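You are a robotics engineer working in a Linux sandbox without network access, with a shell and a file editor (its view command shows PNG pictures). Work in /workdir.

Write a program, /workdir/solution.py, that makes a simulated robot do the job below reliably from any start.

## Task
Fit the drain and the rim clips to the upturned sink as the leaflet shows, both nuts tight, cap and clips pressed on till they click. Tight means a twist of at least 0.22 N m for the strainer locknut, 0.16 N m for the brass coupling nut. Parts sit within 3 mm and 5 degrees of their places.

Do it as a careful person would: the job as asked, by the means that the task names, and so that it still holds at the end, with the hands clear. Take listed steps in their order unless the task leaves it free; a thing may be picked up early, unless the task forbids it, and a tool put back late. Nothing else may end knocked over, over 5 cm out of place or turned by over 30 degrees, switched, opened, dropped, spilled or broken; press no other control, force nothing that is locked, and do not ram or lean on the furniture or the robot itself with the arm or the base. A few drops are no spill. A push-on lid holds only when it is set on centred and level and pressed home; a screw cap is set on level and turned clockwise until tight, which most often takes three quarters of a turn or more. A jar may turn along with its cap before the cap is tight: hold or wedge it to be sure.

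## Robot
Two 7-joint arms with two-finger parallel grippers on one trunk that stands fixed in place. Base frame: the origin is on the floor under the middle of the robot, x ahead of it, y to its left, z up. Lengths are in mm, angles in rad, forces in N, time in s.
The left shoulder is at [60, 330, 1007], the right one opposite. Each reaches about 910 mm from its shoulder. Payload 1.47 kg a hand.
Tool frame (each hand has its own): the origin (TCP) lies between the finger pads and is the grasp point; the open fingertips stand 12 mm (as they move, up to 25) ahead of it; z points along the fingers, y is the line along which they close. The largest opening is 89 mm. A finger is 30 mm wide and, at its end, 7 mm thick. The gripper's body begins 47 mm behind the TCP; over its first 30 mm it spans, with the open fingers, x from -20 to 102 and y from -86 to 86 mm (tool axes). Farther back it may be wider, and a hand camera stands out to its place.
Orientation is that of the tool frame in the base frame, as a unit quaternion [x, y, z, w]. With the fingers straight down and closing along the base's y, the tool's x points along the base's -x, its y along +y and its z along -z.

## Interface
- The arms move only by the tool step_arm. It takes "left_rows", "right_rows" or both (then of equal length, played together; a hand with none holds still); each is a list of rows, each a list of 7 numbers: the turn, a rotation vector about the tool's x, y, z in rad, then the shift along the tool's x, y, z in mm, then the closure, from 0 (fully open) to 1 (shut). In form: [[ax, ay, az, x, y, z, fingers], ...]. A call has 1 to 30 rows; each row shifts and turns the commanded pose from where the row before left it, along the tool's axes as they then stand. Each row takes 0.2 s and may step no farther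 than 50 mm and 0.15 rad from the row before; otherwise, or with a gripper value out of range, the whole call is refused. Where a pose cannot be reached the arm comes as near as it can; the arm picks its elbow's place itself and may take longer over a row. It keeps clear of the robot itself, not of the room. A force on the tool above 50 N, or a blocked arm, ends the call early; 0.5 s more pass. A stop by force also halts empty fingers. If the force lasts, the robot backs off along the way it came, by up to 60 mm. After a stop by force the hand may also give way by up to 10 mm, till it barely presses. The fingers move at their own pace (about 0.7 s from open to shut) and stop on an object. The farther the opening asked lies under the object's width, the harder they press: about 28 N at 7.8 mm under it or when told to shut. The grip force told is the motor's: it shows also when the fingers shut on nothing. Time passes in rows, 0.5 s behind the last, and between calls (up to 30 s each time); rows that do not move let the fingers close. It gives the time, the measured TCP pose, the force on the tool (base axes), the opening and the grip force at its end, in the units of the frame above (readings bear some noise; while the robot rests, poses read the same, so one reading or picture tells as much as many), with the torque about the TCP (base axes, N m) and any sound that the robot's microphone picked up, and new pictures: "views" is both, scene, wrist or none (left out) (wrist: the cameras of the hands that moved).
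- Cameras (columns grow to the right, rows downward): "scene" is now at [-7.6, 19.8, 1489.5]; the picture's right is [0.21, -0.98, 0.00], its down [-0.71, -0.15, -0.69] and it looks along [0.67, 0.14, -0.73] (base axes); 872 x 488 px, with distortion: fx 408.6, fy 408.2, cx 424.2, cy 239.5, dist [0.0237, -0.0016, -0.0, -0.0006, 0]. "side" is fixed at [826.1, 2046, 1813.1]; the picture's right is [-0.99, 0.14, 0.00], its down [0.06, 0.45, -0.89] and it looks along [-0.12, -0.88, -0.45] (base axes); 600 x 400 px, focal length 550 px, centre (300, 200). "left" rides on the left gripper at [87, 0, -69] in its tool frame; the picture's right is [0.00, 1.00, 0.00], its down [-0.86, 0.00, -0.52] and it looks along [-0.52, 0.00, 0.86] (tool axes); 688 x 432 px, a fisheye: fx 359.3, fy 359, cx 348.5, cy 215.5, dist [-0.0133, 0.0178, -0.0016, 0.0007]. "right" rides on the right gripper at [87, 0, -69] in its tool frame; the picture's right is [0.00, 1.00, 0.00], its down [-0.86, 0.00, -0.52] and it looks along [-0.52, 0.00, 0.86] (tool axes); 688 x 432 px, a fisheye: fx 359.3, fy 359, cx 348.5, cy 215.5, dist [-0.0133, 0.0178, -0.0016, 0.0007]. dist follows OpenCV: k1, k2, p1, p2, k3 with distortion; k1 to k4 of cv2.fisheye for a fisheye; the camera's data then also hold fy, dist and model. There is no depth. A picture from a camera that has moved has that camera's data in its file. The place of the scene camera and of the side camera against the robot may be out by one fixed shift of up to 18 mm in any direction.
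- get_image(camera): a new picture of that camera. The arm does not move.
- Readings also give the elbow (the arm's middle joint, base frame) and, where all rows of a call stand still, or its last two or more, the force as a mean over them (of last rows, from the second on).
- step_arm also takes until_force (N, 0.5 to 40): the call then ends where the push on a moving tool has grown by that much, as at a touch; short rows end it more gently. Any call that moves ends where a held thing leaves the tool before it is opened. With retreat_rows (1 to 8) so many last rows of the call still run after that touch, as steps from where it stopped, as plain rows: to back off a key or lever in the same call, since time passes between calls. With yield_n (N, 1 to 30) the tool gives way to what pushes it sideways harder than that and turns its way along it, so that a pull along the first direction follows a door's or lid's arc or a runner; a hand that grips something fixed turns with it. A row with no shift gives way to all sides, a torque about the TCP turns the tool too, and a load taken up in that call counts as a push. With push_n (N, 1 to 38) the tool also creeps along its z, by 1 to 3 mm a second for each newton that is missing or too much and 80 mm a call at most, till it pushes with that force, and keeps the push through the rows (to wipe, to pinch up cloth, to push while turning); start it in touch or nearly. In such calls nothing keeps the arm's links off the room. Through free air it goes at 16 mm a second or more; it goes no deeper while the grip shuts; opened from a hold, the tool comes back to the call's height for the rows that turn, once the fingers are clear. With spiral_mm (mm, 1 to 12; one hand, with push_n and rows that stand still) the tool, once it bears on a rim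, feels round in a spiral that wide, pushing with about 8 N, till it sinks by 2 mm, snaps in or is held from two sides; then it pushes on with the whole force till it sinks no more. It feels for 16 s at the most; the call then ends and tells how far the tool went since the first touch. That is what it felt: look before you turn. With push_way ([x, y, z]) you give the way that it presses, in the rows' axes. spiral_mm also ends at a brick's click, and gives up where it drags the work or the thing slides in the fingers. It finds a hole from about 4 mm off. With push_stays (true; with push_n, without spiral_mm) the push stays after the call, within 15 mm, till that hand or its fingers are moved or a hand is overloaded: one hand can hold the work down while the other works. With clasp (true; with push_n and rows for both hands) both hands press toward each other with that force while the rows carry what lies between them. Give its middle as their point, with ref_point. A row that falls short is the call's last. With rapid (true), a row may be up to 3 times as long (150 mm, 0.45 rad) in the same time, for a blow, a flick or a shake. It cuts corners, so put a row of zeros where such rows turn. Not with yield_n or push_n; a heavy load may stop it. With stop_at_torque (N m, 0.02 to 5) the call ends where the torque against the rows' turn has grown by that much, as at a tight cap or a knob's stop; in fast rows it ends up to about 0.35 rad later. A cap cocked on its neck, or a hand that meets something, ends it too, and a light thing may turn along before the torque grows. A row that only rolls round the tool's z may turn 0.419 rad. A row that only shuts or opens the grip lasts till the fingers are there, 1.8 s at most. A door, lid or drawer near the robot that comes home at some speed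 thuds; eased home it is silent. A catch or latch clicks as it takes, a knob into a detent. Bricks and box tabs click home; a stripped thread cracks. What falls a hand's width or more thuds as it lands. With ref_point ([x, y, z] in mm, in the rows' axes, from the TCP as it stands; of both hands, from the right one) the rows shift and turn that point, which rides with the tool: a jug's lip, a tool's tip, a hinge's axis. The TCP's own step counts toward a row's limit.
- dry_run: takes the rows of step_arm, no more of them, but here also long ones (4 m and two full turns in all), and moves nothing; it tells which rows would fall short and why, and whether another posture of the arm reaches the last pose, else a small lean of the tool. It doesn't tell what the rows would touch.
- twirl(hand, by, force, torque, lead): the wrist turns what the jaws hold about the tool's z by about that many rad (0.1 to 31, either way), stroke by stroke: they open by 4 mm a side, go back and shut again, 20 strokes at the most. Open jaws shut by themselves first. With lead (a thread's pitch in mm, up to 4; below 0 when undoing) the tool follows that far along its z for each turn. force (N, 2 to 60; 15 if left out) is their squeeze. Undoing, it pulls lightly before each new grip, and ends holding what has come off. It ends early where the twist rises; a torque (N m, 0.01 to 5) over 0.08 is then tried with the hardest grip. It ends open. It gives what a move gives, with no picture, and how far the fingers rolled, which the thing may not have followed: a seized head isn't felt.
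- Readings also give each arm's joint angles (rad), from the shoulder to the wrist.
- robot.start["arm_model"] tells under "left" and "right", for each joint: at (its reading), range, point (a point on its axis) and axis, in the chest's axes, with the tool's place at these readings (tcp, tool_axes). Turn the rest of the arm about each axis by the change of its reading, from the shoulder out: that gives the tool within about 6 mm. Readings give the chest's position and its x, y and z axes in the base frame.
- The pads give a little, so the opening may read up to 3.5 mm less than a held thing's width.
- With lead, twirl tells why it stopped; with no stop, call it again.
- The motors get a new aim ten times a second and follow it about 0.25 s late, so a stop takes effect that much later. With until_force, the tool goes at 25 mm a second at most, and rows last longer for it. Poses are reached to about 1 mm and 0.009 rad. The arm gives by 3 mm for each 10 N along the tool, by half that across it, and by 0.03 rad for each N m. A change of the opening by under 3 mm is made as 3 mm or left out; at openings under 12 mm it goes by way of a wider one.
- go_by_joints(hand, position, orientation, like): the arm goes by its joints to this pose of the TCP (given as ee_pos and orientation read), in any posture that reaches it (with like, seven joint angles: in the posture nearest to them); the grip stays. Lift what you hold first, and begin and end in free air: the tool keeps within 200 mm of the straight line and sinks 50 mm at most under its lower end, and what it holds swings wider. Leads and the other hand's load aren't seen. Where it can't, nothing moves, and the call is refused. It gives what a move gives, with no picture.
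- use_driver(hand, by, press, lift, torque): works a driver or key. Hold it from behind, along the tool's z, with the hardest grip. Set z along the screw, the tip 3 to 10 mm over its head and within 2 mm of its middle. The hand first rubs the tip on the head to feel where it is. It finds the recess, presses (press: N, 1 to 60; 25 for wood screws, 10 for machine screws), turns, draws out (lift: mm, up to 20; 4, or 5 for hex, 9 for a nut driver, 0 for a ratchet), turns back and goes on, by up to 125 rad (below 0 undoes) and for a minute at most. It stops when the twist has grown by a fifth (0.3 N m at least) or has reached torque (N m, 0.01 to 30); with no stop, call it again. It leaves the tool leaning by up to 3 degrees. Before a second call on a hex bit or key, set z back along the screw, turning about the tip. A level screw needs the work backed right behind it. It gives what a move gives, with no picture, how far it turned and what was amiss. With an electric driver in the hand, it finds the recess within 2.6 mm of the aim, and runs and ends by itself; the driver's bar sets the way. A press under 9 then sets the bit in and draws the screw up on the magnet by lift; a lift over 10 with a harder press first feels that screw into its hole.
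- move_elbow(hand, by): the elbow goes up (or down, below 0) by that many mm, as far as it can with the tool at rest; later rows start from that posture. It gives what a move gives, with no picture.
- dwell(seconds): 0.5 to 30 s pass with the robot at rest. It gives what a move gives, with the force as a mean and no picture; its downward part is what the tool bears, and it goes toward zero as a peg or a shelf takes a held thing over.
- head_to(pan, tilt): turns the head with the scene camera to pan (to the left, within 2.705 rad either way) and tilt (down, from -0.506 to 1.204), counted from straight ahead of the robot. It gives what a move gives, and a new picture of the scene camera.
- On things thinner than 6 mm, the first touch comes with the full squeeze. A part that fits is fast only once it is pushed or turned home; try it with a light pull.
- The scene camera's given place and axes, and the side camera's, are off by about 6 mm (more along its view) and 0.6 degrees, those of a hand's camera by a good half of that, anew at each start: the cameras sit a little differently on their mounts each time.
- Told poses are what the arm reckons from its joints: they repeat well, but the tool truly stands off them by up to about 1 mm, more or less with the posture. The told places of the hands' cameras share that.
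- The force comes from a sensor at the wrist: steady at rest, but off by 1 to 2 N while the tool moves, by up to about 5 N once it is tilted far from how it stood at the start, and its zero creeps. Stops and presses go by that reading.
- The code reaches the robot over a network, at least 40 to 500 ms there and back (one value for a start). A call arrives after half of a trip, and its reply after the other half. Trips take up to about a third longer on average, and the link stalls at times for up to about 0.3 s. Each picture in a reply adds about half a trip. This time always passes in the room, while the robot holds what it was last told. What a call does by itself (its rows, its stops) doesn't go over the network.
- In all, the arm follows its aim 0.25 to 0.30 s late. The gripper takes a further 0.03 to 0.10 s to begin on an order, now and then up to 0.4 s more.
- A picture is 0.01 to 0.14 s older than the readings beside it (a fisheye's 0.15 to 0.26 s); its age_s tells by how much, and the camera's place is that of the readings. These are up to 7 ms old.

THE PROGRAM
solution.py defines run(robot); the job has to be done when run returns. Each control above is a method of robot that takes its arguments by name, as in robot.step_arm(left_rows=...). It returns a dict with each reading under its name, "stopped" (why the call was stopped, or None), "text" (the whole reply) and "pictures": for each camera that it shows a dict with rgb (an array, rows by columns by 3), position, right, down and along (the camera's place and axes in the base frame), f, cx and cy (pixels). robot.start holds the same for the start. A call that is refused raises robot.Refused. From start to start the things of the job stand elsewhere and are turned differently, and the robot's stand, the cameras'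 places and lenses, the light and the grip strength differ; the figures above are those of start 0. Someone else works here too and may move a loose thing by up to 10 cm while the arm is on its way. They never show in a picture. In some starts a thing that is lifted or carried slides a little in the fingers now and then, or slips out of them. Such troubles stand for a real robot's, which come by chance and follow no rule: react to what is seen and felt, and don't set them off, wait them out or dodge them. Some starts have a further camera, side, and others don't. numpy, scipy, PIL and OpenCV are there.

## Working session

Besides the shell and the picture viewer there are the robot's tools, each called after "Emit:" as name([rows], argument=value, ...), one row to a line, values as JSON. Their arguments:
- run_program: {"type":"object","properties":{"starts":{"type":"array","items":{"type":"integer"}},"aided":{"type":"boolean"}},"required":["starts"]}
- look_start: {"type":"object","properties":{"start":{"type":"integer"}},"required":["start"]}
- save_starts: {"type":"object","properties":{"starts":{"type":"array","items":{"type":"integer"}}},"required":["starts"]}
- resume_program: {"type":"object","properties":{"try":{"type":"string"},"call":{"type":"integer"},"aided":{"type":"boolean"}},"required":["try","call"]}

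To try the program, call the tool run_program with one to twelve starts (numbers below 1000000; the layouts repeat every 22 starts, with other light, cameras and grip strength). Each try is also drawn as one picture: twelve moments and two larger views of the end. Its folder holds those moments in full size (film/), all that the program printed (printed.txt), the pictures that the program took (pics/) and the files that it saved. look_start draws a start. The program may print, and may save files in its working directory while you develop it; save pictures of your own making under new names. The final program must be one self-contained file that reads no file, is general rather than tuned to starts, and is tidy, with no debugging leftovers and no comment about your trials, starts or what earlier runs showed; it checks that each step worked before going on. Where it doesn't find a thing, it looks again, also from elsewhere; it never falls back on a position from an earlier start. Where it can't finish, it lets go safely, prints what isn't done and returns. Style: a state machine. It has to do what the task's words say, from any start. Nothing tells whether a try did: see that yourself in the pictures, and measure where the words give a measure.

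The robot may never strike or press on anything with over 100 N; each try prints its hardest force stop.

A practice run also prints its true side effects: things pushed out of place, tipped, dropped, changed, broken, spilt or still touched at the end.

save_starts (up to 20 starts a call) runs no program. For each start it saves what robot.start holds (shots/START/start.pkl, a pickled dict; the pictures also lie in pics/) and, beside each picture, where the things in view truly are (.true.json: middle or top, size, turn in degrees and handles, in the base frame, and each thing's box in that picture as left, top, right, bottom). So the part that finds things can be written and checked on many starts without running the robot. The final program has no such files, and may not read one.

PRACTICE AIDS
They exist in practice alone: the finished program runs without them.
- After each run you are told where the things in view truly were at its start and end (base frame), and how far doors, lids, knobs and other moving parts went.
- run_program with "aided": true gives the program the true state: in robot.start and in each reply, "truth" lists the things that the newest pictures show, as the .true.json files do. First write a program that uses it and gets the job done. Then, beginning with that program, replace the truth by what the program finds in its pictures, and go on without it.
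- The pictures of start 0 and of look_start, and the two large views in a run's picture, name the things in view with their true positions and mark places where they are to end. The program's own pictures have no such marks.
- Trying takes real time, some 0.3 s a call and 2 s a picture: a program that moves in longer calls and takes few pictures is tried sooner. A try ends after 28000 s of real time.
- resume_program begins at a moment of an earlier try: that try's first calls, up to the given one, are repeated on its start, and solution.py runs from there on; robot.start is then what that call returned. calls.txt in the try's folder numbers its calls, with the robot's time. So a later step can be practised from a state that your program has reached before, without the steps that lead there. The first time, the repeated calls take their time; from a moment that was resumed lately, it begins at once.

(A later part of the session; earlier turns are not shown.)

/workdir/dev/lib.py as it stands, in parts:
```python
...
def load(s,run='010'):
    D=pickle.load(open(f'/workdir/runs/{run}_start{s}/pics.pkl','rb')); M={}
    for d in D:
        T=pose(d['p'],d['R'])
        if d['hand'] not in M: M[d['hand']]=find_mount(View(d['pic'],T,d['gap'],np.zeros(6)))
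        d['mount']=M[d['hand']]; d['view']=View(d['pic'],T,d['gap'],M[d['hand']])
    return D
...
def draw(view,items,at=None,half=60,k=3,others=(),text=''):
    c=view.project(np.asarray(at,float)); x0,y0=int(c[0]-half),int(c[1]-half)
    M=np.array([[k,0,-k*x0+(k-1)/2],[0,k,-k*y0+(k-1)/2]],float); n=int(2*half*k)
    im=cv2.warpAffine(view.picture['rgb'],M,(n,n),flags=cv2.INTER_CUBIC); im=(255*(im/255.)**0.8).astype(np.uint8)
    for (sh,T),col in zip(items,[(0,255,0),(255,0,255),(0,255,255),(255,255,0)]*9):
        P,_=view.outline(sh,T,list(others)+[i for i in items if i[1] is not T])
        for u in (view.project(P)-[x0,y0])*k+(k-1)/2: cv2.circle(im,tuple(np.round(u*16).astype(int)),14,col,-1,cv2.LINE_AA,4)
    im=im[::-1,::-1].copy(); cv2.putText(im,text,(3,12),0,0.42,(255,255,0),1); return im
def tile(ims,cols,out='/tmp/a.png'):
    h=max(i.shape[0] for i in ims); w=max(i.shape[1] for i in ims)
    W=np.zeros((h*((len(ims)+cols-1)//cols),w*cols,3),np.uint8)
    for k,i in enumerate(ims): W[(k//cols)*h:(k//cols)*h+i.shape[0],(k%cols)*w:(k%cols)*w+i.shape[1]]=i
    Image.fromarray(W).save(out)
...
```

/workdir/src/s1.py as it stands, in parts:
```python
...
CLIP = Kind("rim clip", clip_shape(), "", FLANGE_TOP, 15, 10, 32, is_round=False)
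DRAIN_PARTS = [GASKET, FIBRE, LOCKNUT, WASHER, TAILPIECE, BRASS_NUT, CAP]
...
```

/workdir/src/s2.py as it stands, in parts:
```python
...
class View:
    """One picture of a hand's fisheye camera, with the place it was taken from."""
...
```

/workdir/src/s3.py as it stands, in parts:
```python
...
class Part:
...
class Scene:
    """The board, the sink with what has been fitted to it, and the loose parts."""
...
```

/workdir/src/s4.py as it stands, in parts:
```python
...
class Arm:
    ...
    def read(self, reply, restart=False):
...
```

```bash
cd /workdir; grep -n "" runs/013_start1/printed.txt | cut -c1-170 | sed -n 215,420p
```

```text
215:   feel left 3.2 [699.7 126.4 987. ] f [ 0.3 -0.3  0.9] part [708.9 131.3 208.9]
216:701 release
217:706 inspect
218:   look 39 r [ 677.5  115.3 1030.8] 29/60/0
219:   on_place cap [708.2 132.1 969.5] sl 1 sc 0.90 err [-0.8  1.1 -0.5] tilt 0
220:713 press_home
221:   feel left 9.7 [ 704.3  129.  1007.8] f [ 0.2 -0.2  0.8]  
222:   > 726.9 ['heard: snap'] 
223:   press 26 5.2 [ -1.6  -0.2 -32.5] [ 703.8  128.8 1006.7] clicks 1
224:730 inspect
225:   look 40 r [ 677.8  114.5 1031.3] 29/60/0
226:   on_place cap [708.1 132.6 968.4] sl 1 sc 0.90 err [-0.9  1.6 -0.6] tilt 0
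227:cap fitted
228:733 begin
229:733 plan
230:733 approach right 26/15/0 w 28 c 1.3 stage
231:   look 41 r [ 765.9 -112.4  838.6] 26/15/0
232:   study rim clip [ 761.7 -114.4  758.7] sl 90 sc 0.78 err [-0.3  1.6 -0.3] tilt 90
233:739 grasp
234:   feel left 0.0 [ 772.9 -108.7  779.5] f [-2.4 -0.4  3.5]  
235:   shut 28 27.9
236:750 set_down
237:   feel left 2.7 [ 599.6 -193.   780.3] f [ 0.5 -0.1  0.4] part [ 601.7 -200.6    6.3]
238:759 plan
239:759 approach right 105/-30/0 w 28 c 1.1 
240:   look 42 r [ 588.9 -157.3  838.3] 105/-30/0
241:   study rim clip [ 596.5 -181.4  758.8] sl 90 sc 0.57 err [ 0.5 -0.4 -0.2] tilt 90
242:768 grasp
243:   feel left 0.0 [ 593.9 -173.1  781. ] f [ 0.2 -0.1  0.1]  
244:   shut 28 27.9
245:777 carry
246:   look 43 r [765.1 -57.5 811.5] 89/60/0
247:   in hand rim clip [766.1 -35.  802.7] sl 0 sc 0.76 err [ 1.1  1.  -0.3] tilt 0 slid [-0.6  0.6 -0.3] [-0.  -0.3  0.1]
248:   sight True [710.8 132.1 752. ] -1.2 [[709.0, 131.0, 824.0]]
249:782 align
250:   look 44 r [764.9 -25.  799.9] 89/60/-3
251:   in hand rim clip [766.2  -2.4 791.1] sl 3 sc 0.72 err [ 0.2  1.6 -0.9] tilt 3 slid [-0.1 -0.1  0.2] [-0.1 -0.2  0.1]
252:   sight True [710.8 132.9 752. ] -1.1 [[709.0, 131.0, 824.0]]
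253:788 insert
254:   feel left 1.5 [766.2 -25.2 785.5] f [ 0.4 -0.5  0.5] part [768.4  -2.6   4.1]
255:790 release
256:794 inspect
257:   look 45 r [764.5 -50.4 828.7] 89/60/-3
258:   on_place rim clip [768.   -2.7 777.1] sl 0 sc 0.74 err [0.  1.3 0.1] tilt 0
259:798 press_home
260:   feel left 8.5 [765.5  -5.2 827.4] f [0.1 0.  0.5]  
261:   > 812.4 ['heard: snap'] 
262:   press 26 5.5 [ -4.7  -1.5 -28. ] [764.9  -5.6 826.1] clicks 2
263:815 inspect
264:   look 46 r [764.4 -51.6 829.4] 89/60/-3
265:   on_place rim clip [768.3  -2.3 776.1] sl 1 sc 0.77 err [-0.7  0.7  0.1] tilt 0
266:rim clip fitted
267:820 begin
268:820 plan
269:820 approach right -35/0/0 w 28 c 0.9 stage
270:   look 47 r [ 754.7 -213.4  836.8] -35/0/0
271:   study rim clip [ 761.9 -217.5  758.7] sl 90 sc 0.55 err [-0.1  1.5 -0.3] tilt 90
272:828 grasp
273:   feel left 0.0 [ 755.2 -212.6  777.2] f [-0.1 -0.1  0.3]  
274:   shut 28 27.9
275:838 set_down
276:   feel left 3.2 [ 586.7 -181.6  777.8] f [-0.3 -0.2  0.4] part [ 574.3 -184.8    6.8]
277:847 plan
278:847 approach right 15/-30/0 w 28 c 0.0 
279:   look 48 r [ 617.2 -174.5  838.1] 15/-30/0
280:   study rim clip [ 594.3 -179.7  759. ] sl 90 sc 0.63 err [-0.7  1.3 -0. ] tilt 90
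281:850 grasp
282:   feel left 0.0 [ 601.9 -177.7  781.2] f [0.1 0.3 0.2]  
283:   shut 28 27.9
284:857 carry
285:   look 49 r [646.9 -54.9 811.6] 89/60/0
286:   in hand rim clip [647.3 -31.5 800. ] sl 1 sc 0.77 err [-0.7  2.5 -4. ] tilt 0 slid [-2.9 -0.2  2.5] [-0.1 -1.5  0.3]
287:   sight True [710.5 131.  752. ] -1.0 [[709.0, 132.0, 824.0]]
288:864 align
289:   look 50 r [647.8 -26.3 802.1] 89/61/-1
290:   in hand rim clip [648.1  -2.5 790.7] sl 0 sc 0.74 err [ 0.1  2.5 -4.3] tilt 1 slid [-0.3  0.1  0.3] [-0.  0.  0.]
291:   sight True [710.8 130.9 752. ] -1.1 [[709.0, 132.0, 824.0]]
292:870 insert
293:   feel left 0.0 [648.1 -25.3 784.7] f [0.1 1.3 0.7] part [648.5  -1.5   0.5]
294:874 release
295:878 inspect
296:   look 51 r [647.6 -50.9 828. ] 89/60/0
297:   on_place rim clip [648.8  -2.9 778.2] sl 0 sc 0.76 err [-0.2  0.1  1.2] tilt 0
298:881 press_home
299:   feel left 7.3 [646.   -5.2 827.3] f [ 0.3 -0.6  0.2]  
300:   > 893.9 ['heard: snap'] 
301:   press 26 5.4 [ -3.6  -0.7 -19. ] [645.9  -5.1 826.3] clicks 3
302:896 inspect
303:   look 52 r [647.7 -51.4 828.9] 89/60/0
304:   on_place rim clip [648.8  -2.7 777.7] sl 0 sc 0.74 err [-0.2  0.3  1.7] tilt 0
305:rim clip fitted
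306:901 begin
307:901 search
308:   look 53 l [ 617.8  397.7 1025.6] 0/31/0
309:   survey rim cl [ 499.  -134.5] 0.40; rim cl [684.5 511.5] 0.82; rim cl [668.1 539.8] 0.81
310:911 plan
311:911 approach left -33/0/0 w 28 c 1.1 stage
312:   look 54 l [698.4 501.9 838. ] -33/0/0
313:   study rim clip [685.  512.3 758.8] sl 90 sc 0.79 err [-0.   0.3 -0.2] tilt 90
314:924 grasp
315:   feel left 0.0 [699.7 503.1 777.6] f [-0.2  0.6 -0.1]  
316:   shut 28 27.9
317:932 set_down
318:   feel left 2.9 [645.5 495.7 777.6] f [-0.1  0.7  0. ] part [644.6 499.    6.6]
319:942 plan
320:942 approach left -75/-30/0 w 28 c 1.1 
321:   look 55 l [654.4 455.8 837.7] -75/-30/0
322:   study rim clip [649.6 480.6 758.9] sl 90 sc 0.66 err [-0.4  1.6 -0.1] tilt 90
323:950 grasp
324:   feel left 0.0 [652.6 472.1 782.6] f [ 0.2  0.3 -0.1]  
325:   shut 28 27.9
326:959 carry
327:   look 56 l [768.4 319.1 814.6] -91/60/12
328:   in hand rim clip [770.4 295.5 805.3] sl 12 sc 0.75 err [ 0.4 -0.5 -1.7] tilt 12 slid [-0.3 -0.4  0.3] [-0.1 -0.2 -0. ]
329:   sight True [706.9 134.3 752. ] -1.3 [[709.0, 132.0, 824.0]]
330:965 align
331:   look 57 l [763.7 290.7 802.7] -91/60/12
332:   in hand rim clip [765.8 266.8 793.4] sl 12 sc 0.69 err [ 0.8 -0.2 -1.6] tilt 12 slid [ 0.1 -0.1  0.3] [ 0.  -0.3  0.1]
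333:   sight True [706.8 134.1 752. ] -1.3 [[709.0, 132.0, 824.0]]
334:971 insert
335:   feel left 2.1 [764.  290.5 788. ] f [ 1.1  1.7 -1.6] part [770.4 266.6   6.5]
336:974 release
337:978 inspect
338:   look 58 l [761.3 316.4 831.7] -91/60/12
339:   on_place rim clip [769.3 266.8 775.7] sl 1 sc 0.73 err [ 0.3 -0.2 -1.3] tilt 0
340:982 press_home
341:   feel left 10.8 [762.7 272.5 825.3] f [0.4 2.1 0. ]  
342:   > 995.4 ['heard: snap'] 
343:   press 26 4.6 [ -4.4   1.1 -23.5] [762.5 272.4 824.2] clicks 1
344:998 inspect
345:   look 59 l [761.5 315.5 830.8] -91/60/12
346:   on_place rim clip [769.1 267.2 776. ] sl 1 sc 0.74 err [ 0.1  0.2 -0. ] tilt 0
347:rim clip fitted
348:1003 begin
349:1003 plan
350:1003 approach left -44/-30/0 w 28 c 2.4 
351:   look 60 l [682.  523.4 838.1] -44/-30/0
352:   study rim clip [668.5 540.3 758.9] sl 90 sc 0.68 err [-0.5  0.3 -0.1] tilt 90
353:1011 grasp
354:   feel left 0.0 [673.4 535.1 782. ] f [ 0.1  0.4 -0.4]  
355:   shut 28 27.9
356:1021 carry
357:   look 61 l [644.3 324.3 809.5] -91/60/1
358:   in hand rim clip [643.4 301.4 802. ] sl 1 sc 0.73 err [-0.6  0.4 -1. ] tilt 1 slid [-0.3  0.5  0.2] [ 0.  -0.6  0.1]
359:   sight True [706.3 132.5 752. ] -1.1 [[709.0, 132.0, 824.0]]
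360:1027 align
361:   look 62 l [643.7 290.4 797.4] -91/60/1
362:   in hand rim clip [643.3 267.3 790. ] sl 1 sc 0.71 err [ 0.3  0.3 -1. ] tilt 1 slid [-0.1 -0.5  0.2] [ 0.  -0.4 -0. ]
363:   sight True [706.1 132.2 752. ] -1.2 [[709.0, 132.0, 824.0]]
364:1033 insert
365:   feel left 12.1 [649.3 289.7 792.6] f [-0.8  2.9  0.8] part [649.3 266.8  12.4]
366:   feel left 12.4 [649.1 289.8 793.6] f [ 0.8  2.3 -1.3] part [649.  266.9  13.4]
367:   feel left 9.9 [649.2 289.8 792. ] f [ 1.   1.1 -2.3] part [649.2 266.9  11.8]
368:   feel left 13.6 [648.7 291.7 794.5] f [ 0.7  2.7 -0.8] part [648.6 268.8  14.3]
369:   feel left 12.4 [649.1 288.4 794.1] f [ 1.1  2.8 -1.6] part [649.  265.5  13.9]
370:   feel left 13.4 [649.4 291.6 794.6] f [ 1.2  2.6 -0.9] part [649.2 268.5  14.5]
371:   feel left 12.6 [649.  288.4 794.1] f [ 1.3  2.2 -1. ] part [648.9 265.3  14. ]
372:!! rim clip, insert: it does not go on
373:1064 recover
374:1066 carry
375:   look 63 l [649.8 322.7 810.9] -91/61/-1
376:   in hand rim clip [648.8 299.6 803.5] sl 1 sc 0.77 err [-0.2 -0.4 -1.5] tilt 1 slid [-0.3  0.4  0.1] [-0.1 -0.3  0. ]
377:   sight True [706.8 132.3 752. ] -1.1 [[709.0, 132.0, 824.0]]
378:1069 align
379:   look 64 l [650.3 290.5 798.8] -91/61/0
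380:   in hand rim clip [650.2 267.3 791.2] sl 0 sc 0.71 err [ 0.2  0.3 -1.8] tilt 1 slid [-0.1 -0.7  0.1] [ 0.1 -0.2 -0.1]
381:   sight True [706.9 132.4 752. ] -1.1 [[709.0, 132.0, 824.0]]
382:1074 insert
383:   feel left 2.4 [650.  290.  783.2] f [ 0.6  2.  -0.4] part [649.8 266.7   3. ]
384:1078 release
385:1083 inspect
386:   look 65 l [650.1 316.9 828.8] -91/60/0
387:   on_place rim clip [649.3 267.2 777.3] sl 0 sc 0.73 err [-0.7  0.2  0.3] tilt 0
388:1086 press_home
389:   feel left 8.1 [641.9 273.5 825.3] f [ 0.4  2.  -0.3]  
390:   > 1098.3 ['heard: snap'] 
391:   press 26 4.6 [ -3.8   1.4 -19. ] [641.7 273.5 823.9] clicks 2
392:1101 inspect
393:   look 66 l [650.4 316.6 829.1] -91/60/0
394:   on_place rim clip [649.5 267.1 776.4] sl 0 sc 0.78 err [0.5 0.1 0.4] tilt 0
395:rim clip fitted
396:1105 begin
397:1105 finish
398:1112 report
399:All parts are fitted.
400:
401:                                                                                                                                                                      
402:END 1111.9 left: []
```

```bash
cd /workdir; sed -n 20,135p runs/013_start5/printed.txt | cut -c1-150
```

```text
   in hand rubber gasket [709.  180.8 903.3] sl 0 sc 0.79 err [0.  0.8 0.3] tilt 0 slid [-0.2 -0.   0.1] [ 0.2 -0.2 -0. ]
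   sight True [710.6 180.2 752. ] -0.1 [[710.0, 180.0, 824.0]]
45 insert
46 release
49 inspect
   look 5 l [710.5 180.3 930.7] -15/0/0
   on_place rubber gasket [710.8 179.2 878.9] sl 7 sc 0.84 err [-0.2  0.2 -0.1] tilt 7
52 press_ring
   feel left 26.4 [710.8 180.7 901.6] f [0.1 0.9 1.4]  
   push 15 [ -0.  -0. -10.] [710.4 178.9 899.7] f [-4.5  0.9 14.3] gap 54.4 clicks 0
   push 26 [ -0.  -0. -10.] [710.8 179.  897.1] f [-8.8  1.1 24.5] gap 54.1 clicks 0
   push 38 [ -0.  -0. -10.] [710.8 179.  896.9] f [-15.7   2.1  37.6] gap 54.4 clicks 0
!! rubber gasket, press_ring: it does not go down
66 recover
69 inspect
   look 6 l [710.7 179.8 930.2] -15/0/0
   on_place rubber gasket [710.6 179.9 868.8] sl 8 sc 0.82 err [-0.4 -0.1 -1.2] tilt 17
71 press_ring
   feel left 28.0 [710.5 180.7 902.9] f [0.4 0.2 1.1]  
   push 15 [ -0.  -0. -10.] [710.5 180.8 900.2] f [-4.8  0.7 14.4] gap 54.7 clicks 0
   push 26 [ -0.  -0. -10.] [711.9 181.1 884.8] f [-12.1   2.2  24.5] gap 56.4 clicks 0
   push 38 [ -0.  -0. -10.] [714.4 180.3 880.7] f [-13.2   2.5  34. ] gap 62.4 clicks 0
!! rubber gasket, press_ring: it does not go down
88 recover
91 inspect
   look 7 l [710.9 179.9 930.7] -15/0/0
   on_place rubber gasket [712.4 179.1 868.6] sl 9 sc 0.81 err [-0.6  0.1 -1.4] tilt 17
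95 press_ring
   feel left 22.4 [710.4 180.4 897.7] f [ 0.  -0.3  1.1]  
   push 15 [ -0.  -0. -10.] [710.5 180.3 895.9] f [-7.4  1.9 15.7] gap 54.7 clicks 0
   push 26 [ -0.  -0. -10.] [710.6 180.5 895.6] f [-12.5   3.   25.6] gap 54.4 clicks 0
   push 38 [ -0.  -0. -10.] [710.6 180.5 895.5] f [-19.9   4.4  39.1] gap 55.3 clicks 0
!! rubber gasket, press_ring: it does not go down
111 recover
113 inspect
   look 8 l [711.  180.1 932.7] -15/0/0
   on_place rubber gasket [712.5 179.2 868.3] sl 9 sc 0.78 err [-0.5  0.2 -1.7] tilt 16
116 press_ring
   feel left 22.8 [710.5 180.5 895.1] f [ 0.5 -0.1 -2.9]  
   push 15 [ -0.  -0. -10.] [711.5 180.5 885.9] f [-7.7  1.8 13.3] gap 55.3 clicks 0
   push 26 [ -0.  -0. -10.] [712.5 180.2 883.9] f [-13.2   2.3  25.9] gap 56.8 clicks 0
   push 38 [ -0.  -0. -10.] [713.7 179.8 881.2] f [-16.1   3.1  36. ] gap 60.0 clicks 0
!! rubber gasket, press_ring: it does not go down
134 recover
137 inspect
   look 9 l [710.  180.8 929.8] -15/0/0
   on_place rubber gasket [711.3 179.2 868.8] sl 8 sc 0.80 err [ 0.3  0.2 -1.2] tilt 17
141 press_ring
   feel left 21.9 [710.6 179.9 897.3] f [0.1 0.  0.8]  
   push 15 [ -0.  -0. -10.] [710.7 180.2 896.7] f [-6.8  1.3 14.4] gap 54.4 clicks 0
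   push 26 [ -0.  -0. -10.] [710.6 179.9 896.2] f [-12.7   2.2  25.9] gap 54.4 clicks 0
   push 38 [ -0.  -0. -10.] [711.6 179.4 895.5] f [-16.2   3.   37.3] gap 54.4 clicks 0
!! rubber gasket, press_ring: it does not go down
157 recover
160 inspect
   look 10 l [710.5 180.1 932.5] -15/0/0
   on_place rubber gasket [712.4 179.2 866.5] sl 8 sc 0.76 err [-0.6  0.2 -2.5] tilt 15
162 press_ring
   feel left 21.1 [710.4 180.  893.2] f [ 1.4  0.  -3.5]  
   push 15 [ -0.  -0. -10.] [711.8 180.  885. ] f [-7.8  1.8 14.2] gap 55.6 clicks 0
   push 26 [ -0.  -0. -10.] [712.2 180.  884. ] f [-14.2   3.6  25.8] gap 56.4 clicks 0
   push 38 [ -0.  -0. -10.] [714.1 179.5 880.2] f [-14.4   3.4  35.3] gap 61.5 clicks 0
!! rubber gasket, press_ring: it does not go down
181 recover
184 inspect
   look 11 l [711.3 181.3 930. ] -15/0/0
   on_place rubber gasket [711.7 179.  867.6] sl 8 sc 0.80 err [-0.3 -0.  -1.4] tilt 14
188 press_ring
   feel left 19.9 [710.3 180.8 895.5] f [0.9 1.4 1.7]  
   push 15 [ -0.  -0. -10.] [710.6 179.  880.4] f [-2.4  0.5  7.4] gap 52.9 clicks 0
   push 26 [ -0.  -0. -10.] [711.7 178.9 879. ] f [-10.9   1.3  26.2] gap 50.3 clicks 0
203 inspect
!! rubber gasket, inspect: the arm fell short
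204 recover
206 inspect
   look 12 l [710.5 180.3 930.4] -15/0/0
   on_place rubber gasket [712.8 178.6 854.1] sl 0 sc 0.74 err [-0.2  0.6  0.1] tilt 0
rubber gasket fitted
210 begin
210 plan
210 approach left 13/0/0 w 60 c 0.0 
   look 13 l [590.6 488.2 837.2] 13/0/0
   study fibre ring [590.8 486.7 761.1] sl 0 sc 0.78 err [-0.2 -0.3  0.1] tilt 0
216 grasp
   feel left 0.0 [590.6 486.8 778.1] f [0.4 0.  0.2]  
   shut 60 59.7
223 carry
   look 14 l [653.  196.3 931.6] -15/0/0
   in hand fibre ring [653.3 196.2 915. ] sl 0 sc 0.60 err [0.3 0.2 1. ] tilt 0 slid [ 0.3  0.  -0.9] [-0.  -0.2 -0. ]
   sight True [712.9 178.4 752. ] -0.1 [[713.0, 178.0, 824.0]]
228 align
   look 15 l [712.8 179.  918.4] -15/0/0
   in hand fibre ring [713.3 178.7 902.1] sl 0 sc 0.58 err [ 0.3 -0.3  1.1] tilt 0 slid [ 0.1  0.  -0.2] [ 0.1  0.1 -0. ]
   sight True [713.2 178.2 752. ] -0.1 [[713.0, 178.0, 824.0]]
233 insert
   feel left 5.7 [713.  178.6 876.9] f [0.2 0.1 0.5] part [713.5 178.3 107.6]
236 release
240 inspect
   look 16 l [713.6 178.1 934.3] -15/0/0
   on_place fibre ring [712.9 178.5 857.5] sl 1 sc 0.78 err [-0.1  0.5  0.5] tilt 0
fibre ring fitted
243 begin
243 plan
243 approach left 0/0/0 w 59 c 0.0 
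   look 17 l [685.  396.3 843.3] 0/0/0
   study locknut [686.5 395.2 767. ] sl 0 sc 0.63 err [0.5 0.2 1. ] tilt 0
246 grasp
   feel left 0.0 [686.  395.6 783. ] f [ 0.2 -0.1  0.1]  
   shut 59 59.2
253 carry
   look 18 l [654.3 194.1 935.9] -15/0/0
   in hand locknut [654.3 194.1 919.8] sl 1 sc 0.65 err [0.3 0.1 0.8] tilt 0 slid [-0.4  0.   0.2] [ 0.1 -0.5  0. ]
   sight True [713.1 178.5 752. ] -0.1 [[713.0, 178.0, 824.0]]
257 align
   look 19 l [712.2 178.7 923.7] -15/0/0
   in hand locknut [712.5 178.7 908.1] sl 1 sc 0.63 err [ 0.5 -0.3  1.1] tilt 1 slid [ 0.1 -0.1 -0.5] [ 0.1 -0.5  0. ]
```

```bash
cd /workdir; head -c 2500 runs/013_start5/calls.txt; echo; wc runs/013_start5/calls.txt; for s in 0 1 3 5 7 8 13 18; do echo $s $(grep -c '!!' runs/013_start$s/printed.txt) $(grep '!!' runs/013_start$s/printed.txt | cut -c4-70 | sort | uniq -c | tr '\n' ';' | tr -s ' '); done
```

```text
1 3.0 s go_by_joints
2 6.1 s go_by_joints
3 7.0 s step_arm
4 11.2 s step_arm
5 12.1 s step_arm
6 27.5 s step_arm
7 28.3 s step_arm
8 29.6 s step_arm
9 30.5 s step_arm
10 31.3 s step_arm
11 34.4 s step_arm
12 35.4 s step_arm
13 39.1 s step_arm
14 39.9 s step_arm
15 42.1 s step_arm
16 43.0 s step_arm
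17 44.6 s step_arm
18 45.4 s step_arm
19 46.3 s step_arm
20 47.1 s step_arm
21 48.1 s step_arm
22 49.2 s step_arm
23 50.9 s step_arm
24 51.8 s step_arm
25 53.0 s step_arm
26 55.0 s step_arm
27 57.3 s step_arm
28 59.9 s step_arm
29 62.4 s step_arm
30 65.1 s step_arm
31 66.3 s step_arm
32 67.9 s step_arm
33 69.0 s step_arm
34 70.3 s step_arm
35 71.2 s step_arm
36 74.9 s step_arm
37 75.8 s step_arm
38 77.6 s step_arm
39 79.8 s step_arm
40 82.1 s step_arm
41 84.5 s step_arm
42 87.1 s step_arm
43 88.3 s step_arm
44 90.0 s step_arm
45 91.0 s step_arm
46 94.4 s step_arm
47 95.3 s step_arm
48 96.6 s step_arm
49 97.4 s step_arm
50 98.2 s step_arm
51 100.4 s step_arm
52 102.6 s step_arm
53 105.3 s step_arm
54 107.7 s step_arm
55 109.6 s step_arm
56 110.7 s step_arm
57 112.3 s step_arm
58 113.3 s step_arm
59 114.7 s step_arm
60 115.6 s step_arm
61 119.2 s step_arm
62 120.0 s step_arm
63 120.9 s step_arm
64 123.0 s step_arm
65 125.2 s step_arm
66 127.9 s step_arm
67 130.3 s step_arm
68 132.8 s step_arm
69 134.1 s step_arm
70 135.8 s step_arm
71 136.8 s step_arm
72 140.2 s step_arm
73 141.0 s step_arm
74 142.9 s step_arm
75 143.7 s step_arm
76 144.5 s step_arm
77 146.6 s step_arm
78 148.9 s step_arm
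79 151.5 s step_arm
80 153.8 s step_arm
81 155.8 s step_arm
82 156.8 s step_arm
83 158.4 s step_arm
84 159.5 s step_arm
85 161.6 s step_arm
86 162.4 s step_arm
87 166.1 s step_arm
88 166.9 s step_arm
89 167.7 s step_arm
90 169.9 s step_arm
91 172.2 s step_arm
92 174.8 s step_arm
93 177.3 s step_arm
94 179.9 s step_arm
95 181.2 s step_arm
96 182.9 s step_arm
97 183.9 s step_arm
98 187.2 s step_arm
99 188.1 s step_arm
100 189.3 s step_arm
101 190.2 s step_arm
102 191.0 s step_arm
103 193.2 s step_arm
104 195.5 s step_arm
105 199.0 s step_arm
106 201.5 s step_arm
107 202.7 s step_arm
108 203.8 s step_arm
109 205.5 s step_arm
110 206.3 s step_arm
111 208.4 s step_arm
112 210.0 s step_arm
113 214.2 s step_arm
114 215.8 s step_arm
115 217.2 s step_arm
116 218.0 s step_arm
117 218.8 s step_arm
118 221.9 s step_arm
119 223.1 s step_arm
120 227.3 s step_arm
121 228.2 s step_arm
122 230.4 s step_arm
123 231.2 s step_arm
124 232.9 s step_arm
125 233.7 s step_arm
126 236.5 s step_arm
127 237
 334 1336 6863 runs/013_start5/calls.txt
0 16 1 coupling nut, wind_nut: the fingers did not get hold of it; 1 fibre ring, inspect: the arm fell short; 1 locknut, approach: it is not where it was seen; 1 locknut, carry: it slipped out of the fingers; 2 rim clip, approach: its pose is not clear; 2 rim clip, approach: the arm fell short; 1 rim clip, carry: the arm fell short; 1 rim clip, give_up: the arm fell short; 2 rim clip, insert: the arm fell short; 1 rim clip, inspect: the arm fell short; 1 rim clip, set_down: the arm fell short; 1 rubber gasket, grasp: the fingers did not get hold of it; 1 rubber gasket, inspect: the arm fell short;
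1 3 1 cap, approach: its pose is not clear; 1 coupling nut, wind_nut: the fingers did not get hold of it; 1 rim clip, insert: it does not go on;
3 11 2 flanged washer, approach: its pose is not clear; 4 flanged washer, grasp: the fingers did not get hold of it; 3 flanged washer, plan: there is no way to get hold of it; 1 locknut, inspect: the arm fell short; 1 rubber gasket, inspect: the arm fell short;
5 17 1 coupling nut, give_up: the arm fell short; 9 coupling nut, insert: the arm fell short; 1 rubber gasket, inspect: the arm fell short; 6 rubber gasket, press_ring: it does not go down;
7 9 2 cap, insert: it does not go on; 1 coupling nut, wind_nut: the fingers did not get hold of it; 1 fibre ring, press_ring: it does not go down; 1 rim clip, approach: it is not where it was seen; 1 rim clip, grasp: the fingers did not get hold of it; 1 rim clip, inspect: the arm fell short; 1 rubber gasket, carry: it slipped out of the fingers; 1 rubber gasket, inspect: the arm fell short;
8 10 3 flanged washer, approach: its pose is not clear; 6 flanged washer, grasp: the fingers did not get hold of it; 1 rubber gasket, inspect: the arm fell short;
13 10 1 flanged washer, approach: its pose is not clear; 8 flanged washer, grasp: the fingers did not get hold of it; 1 rubber gasket, inspect: the arm fell short;
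18 17 1 coupling nut, wind_nut: the fingers did not get hold of it; 1 fibre ring, inspect: the arm fell short; 3 rim clip, carry: the arm fell short; 1 rim clip, finish: the arm fell short; 1 rim clip, give_up: the arm fell short; 4 rim clip, insert: the arm fell short; 2 rim clip, inspect: the arm fell short; 1 rim clip, set_down: the arm fell short; 1 rubber gasket, inspect: the arm fell short; 2 rubber gasket, press_ring: it does not go down;
```

```bash
cd /workdir; for r in 011_start8 012_start0 013_start0 013_start3 013_start7 013_start8 013_start13 013_start18; do echo == $r; sed -n '1,/gasket fitted/p' runs/$r/printed.txt | grep -E "on_place|push|feel left [1-9]|!!" | cut -c1-130; done; grep -n -i "gasket" dev/e*.py | cut -c1-200
```

```text
== 011_start8
== 012_start0
push 8 l p [710.8 128.2 898.7] e [0. 0. 0.] [0. 0. 0.] f [-4.5  0.5  7.9] t [ 0.04 -0.01 -0.01] gap 54.1 ff 2.0  T 52.2
push 14 l p [711.4 127.9 897.1] e [0. 0. 0.] [0. 0. 0.] f [-6.1  0.3 13.5] t [ 0.    0.11 -0.06] gap 55.1 ff 4.3  T 54.7
push 20 l p [711.6 127.4 895.1] e [0. 0. 0.] [0. 0. 0.] f [-9.   1.1 19.8] t [ 0.16  0.21 -0.06] gap 56.1 ff 6.1  T 57.2
push 28 l p [712.3 128.2 877. ] e [0. 0. 0.] [0. 0. 0.] f [-11.1   2.8  25.7] t [ 0.27  0.31 -0.04] gap 56.8 ff 9.3  T 59.7
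gasket pushed l p [711.5 129.5 906. ] e [ 0.2 -0.1 -0.1] [-0.01 -2.    2.  ] f [-0.3 -0.2 -0.3] t [ 0.03 -0.04  0.  ] gap 53.1 ff 
push 8 l p [710.3 129.8 878.1] e [0. 0. 0.] [0. 0. 0.] f [-1.1  1.   7.4] t [ 0.    0.17 -0.03] gap 54.1 ff 2.4  T 71.1
push 14 l p [710.4 129.9 877.7] e [0. 0. 0.] [0. 0. 0.] f [-4.3  2.  14.1] t [ 0.03  0.32 -0.03] gap 54.8 ff 3.4  T 73.6
gasket pushed l p [709.2 130.  915.7] e [ 0.1  0.  -0.3] [ 0.   -2.83  0.  ] f [-0.4  0.  -0.3] t [ 0.   -0.05  0.  ] gap 53.1 ff 
== 013_start0
!! rubber gasket, grasp: the fingers did not get hold of it
   on_place rubber gasket [709.2 129.9 873.3] sl 0 sc 0.77 err [-0.8 -0.1 -0.7] tilt 1
   feel left 22.6 [709.6 129.2 898. ] f [ 0.  -0.1  0.4]  
   push 15 [ -0.  -0. -10.] [710.9 128.6 893.9] f [-3.1  0.1 12.6] gap 54.1 clicks 0
   push 26 [ -0.  -0. -10.] [710.6 128.9 877.7] f [-7.9  2.1 25.8] gap 52.8 clicks 0
!! rubber gasket, inspect: the arm fell short
   on_place rubber gasket [710.3 130.2 854.1] sl 3 sc 0.76 err [-0.7  0.2  0.1] tilt 0
== 013_start3
   on_place rubber gasket [710.   81.3 873.8] sl 3 sc 0.77 err [-0.   0.3 -1.2] tilt 4
   feel left 22.2 [710.5  80.  897.4] f [-0.2  0.   0.1]  
   push 15 [ -0.  -0. -10.] [711.   79.8 879.5] f [-0.4 -0.1  6.3] gap 53.3 clicks 0
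   push 26 [ -0.  -0. -10.] [710.9  79.5 877.8] f [-10.7   3.2  26. ] gap 53.3 clicks 0
!! rubber gasket, inspect: the arm fell short
   on_place rubber gasket [711.   80.4 853.9] sl 1 sc 0.75 err [ 0.   0.4 -0.1] tilt 0
== 013_start7
!! rubber gasket, carry: it slipped out of the fingers
   on_place None
   on_place rubber gasket [710.6 131.5 877.8] sl 6 sc 0.73 err [-0.4  1.5 -2.2] tilt 9
   feel left 27.6 [710.3 131.4 902.8] f [ 0.  -0.2 -0.3]  
   push 15 [ -0.  -0. -10.] [711.1 131.9 900.3] f [-2.6  1.6 14.3] gap 54.0 clicks 0
   push 26 [ -0.  -0. -10.] [710.2 131.1 882.3] f [-1.5 -0.2  3.6] gap 50.4 clicks 0
   push 38 [ -0.  -0. -10.] [711.7 130.7 877.4] f [-11.4   2.1  37.4] gap 52.4 clicks 0
!! rubber gasket, inspect: the arm fell short
   on_place rubber gasket [711.7 131.6 852. ] sl 2 sc 0.67 err [-0.3  1.6 -2. ] tilt 0
== 013_start8
   on_place rubber gasket [710.2  81.1 874.3] sl 3 sc 0.80 err [ 0.2  0.1 -1.7] tilt 3
   feel left 25.4 [709.6  80.1 900.4] f [-0.4 -0.6  0.8]  
   push 15 [ -0.  -0. -10.] [710.1  78.9 896.4] f [-3.9 -0.4 12.4] gap 51.9 clicks 0
   push 26 [ -0.  -0. -10.] [710.8  79.6 876.6] f [-11.    3.5  26.2] gap 53.7 clicks 0
!! rubber gasket, inspect: the arm fell short
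   on_place rubber gasket [710.5  79.6 852.6] sl 3 sc 0.73 err [ 0.5 -0.4 -1.4] tilt 0
== 013_start13
   on_place rubber gasket [710.9  82.1 875.4] sl 2 sc 0.83 err [-0.1  1.1 -0.6] tilt 2
   feel left 25.8 [710.5  81.2 901. ] f [0.1 0.  0.8]  
   push 15 [ -0.  -0. -10.] [710.1  79.6 899.4] f [-7.3  1.1 14.9] gap 54.8 clicks 0
   push 26 [ -0.  -0. -10.] [711.1  80.1 895.8] f [-8.5  2.9 23.8] gap 54.0 clicks 0
   push 38 [ -0.  -0. -10.] [711.5  79.8 878.1] f [-5.4  1.3 18.7] gap 51.6 clicks 0
!! rubber gasket, inspect: the arm fell short
   on_place rubber gasket [711.3  81.3 854.2] sl 2 sc 0.82 err [1.3 1.3 0.2] tilt 0
== 013_start18
   on_place rubber gasket [710.2 129.5 875.6] sl 3 sc 0.82 err [-0.8  0.5  0.6] tilt 3
   feel left 24.8 [709.7 130.3 900.5] f [-0.2 -0.2  0.6]  
   push 15 [ -0.  -0. -10.] [710.4 130.3 898.3] f [-5.1  1.8 14.4] gap 54.4 clicks 0
   push 26 [ -0.  -0. -10.] [711.6 128.8 897.8] f [-10.5   1.8  26.3] gap 52.5 clicks 0
   push 38 [ -0.  -0. -10.] [712.5 130.1 900.4] f [-4.8  0.8  4.3] gap 46.8 clicks 0
!! rubber gasket, press_ring: it does not go down
   on_place rubber gasket [712.  129.3 873.1] sl 1 sc 0.81 err [-1.   0.3  0.1] tilt 1
   feel left 22.4 [710.7 130.8 897.6] f [-1.1  0.5  1.1]  
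   push 15 [ -0.  -0. -10.] [711.1 130.7 895.7] f [-5.2  2.2 15.4] gap 55.6 clicks 0
   push 26 [ -0.  -0. -10.] [711.5 130.7 895.2] f [-9.3  2.9 26.2] gap 56.5 clicks 0
   push 38 [ -0.  -0. -10.] [711.6 130.7 894.2] f [-15.7   5.3  38.7] gap 57.5 clicks 0
!! rubber gasket, press_ring: it does not go down
   on_place rubber gasket [712.1 129.7 871.7] sl 1 sc 0.79 err [-0.9  0.7  0.7] tilt 1
   feel left 20.6 [710.2 130.4 896.3] f [-0.2  0.2  1.1]  
   push 15 [ -0.  -0. -10.] [710.2 130.7 895.5] f [-8.9  2.9 15.1] gap 54.4 clicks 0
   push 26 [ -0.  -0. -10.] [709.9 130.5 889.9] f [-12.8   4.2  24.4] gap 53.1 clicks 0
   push 38 [ -0.  -0. -10.] [710.6 130.2 878.6] f [-20.2   6.8  38. ] gap 53.5 clicks 0
!! rubber gasket, inspect: the arm fell short
   on_place rubber gasket [712.4 129.4 854.5] sl 1 sc 0.78 err [-0.6  0.4  0.5] tilt 0
dev/e3.py:16:    carry('gasket',(589.6,344.3),760,60,57,4,857.5); leave('gasket',60)
dev/e4.py:7:        L.go([*xy,797],T,step=4); B.snap(L,'lift%d'%g); truth(L.rep,'gasket')
dev/e4.py:8:        t=[o for o in L.rep['truth'] if 'gasket' in o['name']] if isinstance(L.rep['truth'],list) else []
dev/e4.py:11:    L.go([*xy,940],T,step=15); L.go([*dr,940],T,step=30); L.go([*dr,920],T); B.snap(L,'over'); truth(L.rep,'gasket')
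dev/e4.py:12:    L.go([*dr,900],T,step=4,until_force=3); B.snap(L,'on'); truth(L.rep,'gasket')
dev/e4.py:13:    B.hold(L,1,clo(72)); B.snap(L,'open'); truth(L.rep,'gasket')
dev/e5.py:13:        L.go([*xy,797],T,step=4); B.snap(L,'lift%d'%g); truth(L.rep,'gasket')
dev/e5.py:14:        t=[o for o in L.rep['truth'] if 'gasket' in o['name']]
dev/e5.py:17:    L.go([*xy,940],T,step=15); L.go([*dr,940],T,step=30); L.go([*dr,920],T); B.snap(L,'over'); truth(L.rep,'gasket')
dev/e5.py:18:    L.go([*dr,905],T,step=4,until_force=3); B.snap(L,'on'); truth(L.rep,'gasket')
dev/e5.py:19:    B.hold(L,1,clo(72)); B.snap(L,'open'); truth(L.rep,'gasket')
dev/e6.py:12:def gasket(B,cy,mode):
dev/e6.py:19:    L.go(c+off+Z*6,T,step=1.5); B.snap(L,'lift6'); truth(L.rep,'gasket')
dev/e6.py:20:    L.go(c+off+Z*30,T,step=4); B.snap(L,'lift30'); truth(L.rep,'gasket')
dev/e6.py:21:    if find(L.rep,'gasket')['centre'][2]<770: return
dev/e6.py:22:    L.go(c+off+Z*160,T,step=15); L.go(dr+off+Z*160,T,step=20); B.snap(L,'over'); truth(L.rep,'gasket')
dev/e6.py:23:    t=find(L.rep,'gasket'); off[:2]+=dr[:2]-t['centre'][:2]
dev/e6.py:24:    L.go(dr+off+Z*143,T,step=5); L.go(dr+off+Z*(138 if mode!='across' else 115),T,step=2,until_force=3); B.snap(L,'on'); truth(L.rep,'gasket')
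dev/e6.py:25:    B.hold(L,1,clo(g0)); B.snap(L,'open'); truth(L.rep,'gasket')
dev/e6.py:26:    L.go(L.p+Z*25,T); B.snap(L,'left'); truth(L.rep,'gasket')
dev/e6.py:103:    try: {(367,375):lambda:gasket(B,130,'wall'),(347,306):lambda:gasket(B,130,'in'),(385,257):lambda:gasket(B,80,'across'),(367,282):lambda:steps(B),
dev/e7.py:46:    L.go(c+Z*900,T); B.snap(L,'pre gasket'); L.go(c+off+Z*45,T,grip=clo(20)); B.snap(L,'pre gasket'); fine(B,L,c+off,T); B.hold(L,1,1.)
dev/e7.py:47:    L.go(c+off+Z*160,T,step=25); L.go(dr+off+Z*160,T,step=30); L.go(dr+off+Z*148); B.snap(L,'over gasket')
dev/e7.py:48:    L.go(dr+off+Z*138.5,T,step=3); B.hold(L,1,clo(20)); L.go(dr+Z*940,grip=clo(53.5)); B.snap(L,'gasket dropped'); truth(L.rep,'gasket')
dev/e7.py:51:        L.go(dr+Z*930,grip=clo(53.5)); B.snap(L,'gasket pushed'); truth(L.rep,'gasket')
dev/e7.py:61:            B.snap(L,'twirled'); truth(L.rep,'locknut','gasket','fiber'); B.hold(L,1,clo(45)); wind(B,L,L.p.copy(),22,0.03); L.go(L.p.copy(),L.R.copy())
dev/e7.py:62:        B.hold(L,1,clo(75)); L.go(dr+Z*935,T); B.snap(L,name+' on'); truth(L.rep,name,'gasket')
dev/e9.py:10:            L.go(L.p*[1,1,0]+Z*930); B.snap(L,'gasket pushed'); truth(L.rep,'gasket','bar sink')
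```

```bash
cd /workdir; cat >> dev/lib.py <<'EOF'
def looks(run):
    L=pickle.load(open(f'/workdir/runs/{run}/looks.pkl','rb'))
    for d in L:
        d['pic']['rgb']=cv2.imdecode(d['pic']['rgb'],1)
        d['view']=View(d['pic'],d['tool'],d['gap'],d['mount'])
    return L
KINDS={k.name:k for k in DRAIN_PARTS+[CLIP]}
def scene_of(d):
    S=Scene(d['board']); S.sink=d['sink']; S.fitted=[Part(KINDS[n],a) for n,a in d['fitted']]; S.loose=[Part(KINDS[n],a) for n,a in d['loose']]; return S
EOF
cat > /tmp/v1.py <<'EOF'
exec(open('/workdir/dev/lib.py').read())
L=looks('013_start5')
ims=[draw(L[i]['view'],[],at=L[i]['sink'][:3,3]+[0,0,122],half=105,k=2,text=str(i)) for i in (3,4,5,6,7,12)]
tile(ims,3)
for i in (5,6,7): print([o for o in L[i]['truth'] if 'gasket' in o['name'] or 'sink' in o['name']])
EOF
python3 /tmp/v1.py
```

```text
[{'name': 'rubber drain gasket', 'centre': [711.0, 179.0, 879.0], 'size': [60.0, 60.0, 4.0], 'yaw': -104.0, 'tilt': 7, 'foot_top_z': [873.0, 886.0]}, {'name': 'sink rim clip', 'centre': [745.0, 505.0, 759.0], 'size': [14.0, 28.0, 42.0], 'yaw': 23.0, 'tilt': 90, 'foot_top_z': [752.0, 766.0]}, {'name': 'sink rim clip', 'centre': [630.0, 588.0, 759.0], 'size': [14.0, 28.0, 42.0], 'yaw': 7.0, 'tilt': 90, 'foot_top_z': [752.0, 766.0]}, {'name': 'sink rim clip', 'centre': [627.0, -240.0, 759.0], 'size': [14.0, 28.0, 42.0], 'yaw': -170.0, 'tilt': 90, 'foot_top_z': [752.0, 766.0]}, {'name': 'sink rim clip', 'centre': [753.0, -93.0, 759.0], 'size': [14.0, 28.0, 42.0], 'yaw': 128.0, 'tilt': 90, 'foot_top_z': [752.0, 766.0]}, {'name': 'upturned bar sink', 'centre': [710.0, 180.0, 824.0], 'size': [294.0, 294.0, 145.0], 'yaw': -90.0, 'tilt': 0, 'foot_top_z': [752.0, 897.0]}, {'name': 'sink kit board', 'centre': [710.0, 180.0, 750.0], 'size': [860.0, 330.0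, 20.0], 'yaw': -90.0, 'tilt': 0, 'foot_top_z': [740.0, 760.0]}, {'name': 'sink leaflet', 'centre': [1060.0, 226.0, 873.0], 'size': [420.0, 193.0, 265.0], 'yaw': -76.0, 'tilt': 0, 'foot_top_z': [740.0, 1005.0]}]
[{'name': 'rubber drain gasket', 'centre': [711.0, 180.0, 870.0], 'size': [60.0, 60.0, 4.0], 'yaw': -104.0, 'tilt': 17, 'foot_top_z': [859.0, 881.0]}, {'name': 'sink rim clip', 'centre': [745.0, 505.0, 759.0], 'size': [14.0, 28.0, 42.0], 'yaw': 23.0, 'tilt': 90, 'foot_top_z': [752.0, 766.0]}, {'name': 'sink rim clip', 'centre': [630.0, 588.0, 759.0], 'size': [14.0, 28.0, 42.0], 'yaw': 7.0, 'tilt': 90, 'foot_top_z': [752.0, 766.0]}, {'name': 'sink rim clip', 'centre': [627.0, -240.0, 759.0], 'size': [14.0, 28.0, 42.0], 'yaw': -170.0, 'tilt': 90, 'foot_top_z': [752.0, 766.0]}, {'name': 'sink rim clip', 'centre': [754.0, -93.0, 759.0], 'size': [14.0, 28.0, 42.0], 'yaw': 128.0, 'tilt': 90, 'foot_top_z': [752.0, 766.0]}, {'name': 'upturned bar sink', 'centre': [710.0, 180.0, 824.0], 'size': [294.0, 294.0, 145.0], 'yaw': -90.0, 'tilt': 0, 'foot_top_z': [752.0, 897.0]}, {'name': 'sink kit board', 'centre': [710.0, 180.0, 750.0], 'size': [860.0, 330.0, 20.0], 'yaw': -90.0, 'tilt': 0, 'foot_top_z': [740.0, 760.0]}, {'name': 'sink leaflet', 'centre': [1060.0, 226.0, 873.0], 'size': [420.0, 193.0, 265.0], 'yaw': -76.0, 'tilt': 0, 'foot_top_z': [740.0, 1005.0]}]
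[{'name': 'rubber drain gasket', 'centre': [713.0, 179.0, 870.0], 'size': [60.0, 60.0, 4.0], 'yaw': -106.0, 'tilt': 17, 'foot_top_z': [860.0, 881.0]}, {'name': 'sink rim clip', 'centre': [745.0, 505.0, 759.0], 'size': [14.0, 28.0, 42.0], 'yaw': 23.0, 'tilt': 90, 'foot_top_z': [752.0, 766.0]}, {'name': 'sink rim clip', 'centre': [630.0, 588.0, 759.0], 'size': [14.0, 28.0, 42.0], 'yaw': 7.0, 'tilt': 90, 'foot_top_z': [752.0, 766.0]}, {'name': 'sink rim clip', 'centre': [627.0, -240.0, 759.0], 'size': [14.0, 28.0, 42.0], 'yaw': -170.0, 'tilt': 90, 'foot_top_z': [752.0, 766.0]}, {'name': 'sink rim clip', 'centre': [754.0, -93.0, 759.0], 'size': [14.0, 28.0, 42.0], 'yaw': 128.0, 'tilt': 90, 'foot_top_z': [752.0, 766.0]}, {'name': 'upturned bar sink', 'centre': [712.0, 179.0, 824.0], 'size': [294.0, 294.0, 145.0], 'yaw': -90.0, 'tilt': 0, 'foot_top_z': [752.0, 897.0]}, {'name': 'sink kit board', 'centre': [710.0, 180.0, 750.0], 'size': [860.0, 330.0, 20.0], 'yaw': -90.0, 'tilt': 0, 'foot_top_z': [740.0, 760.0]}, {'name': 'sink leaflet', 'centre': [1060.0, 226.0, 873.0], 'size': [420.0, 193.0, 265.0], 'yaw': -76.0, 'tilt': 0, 'foot_top_z': [740.0, 1005.0]}]
```

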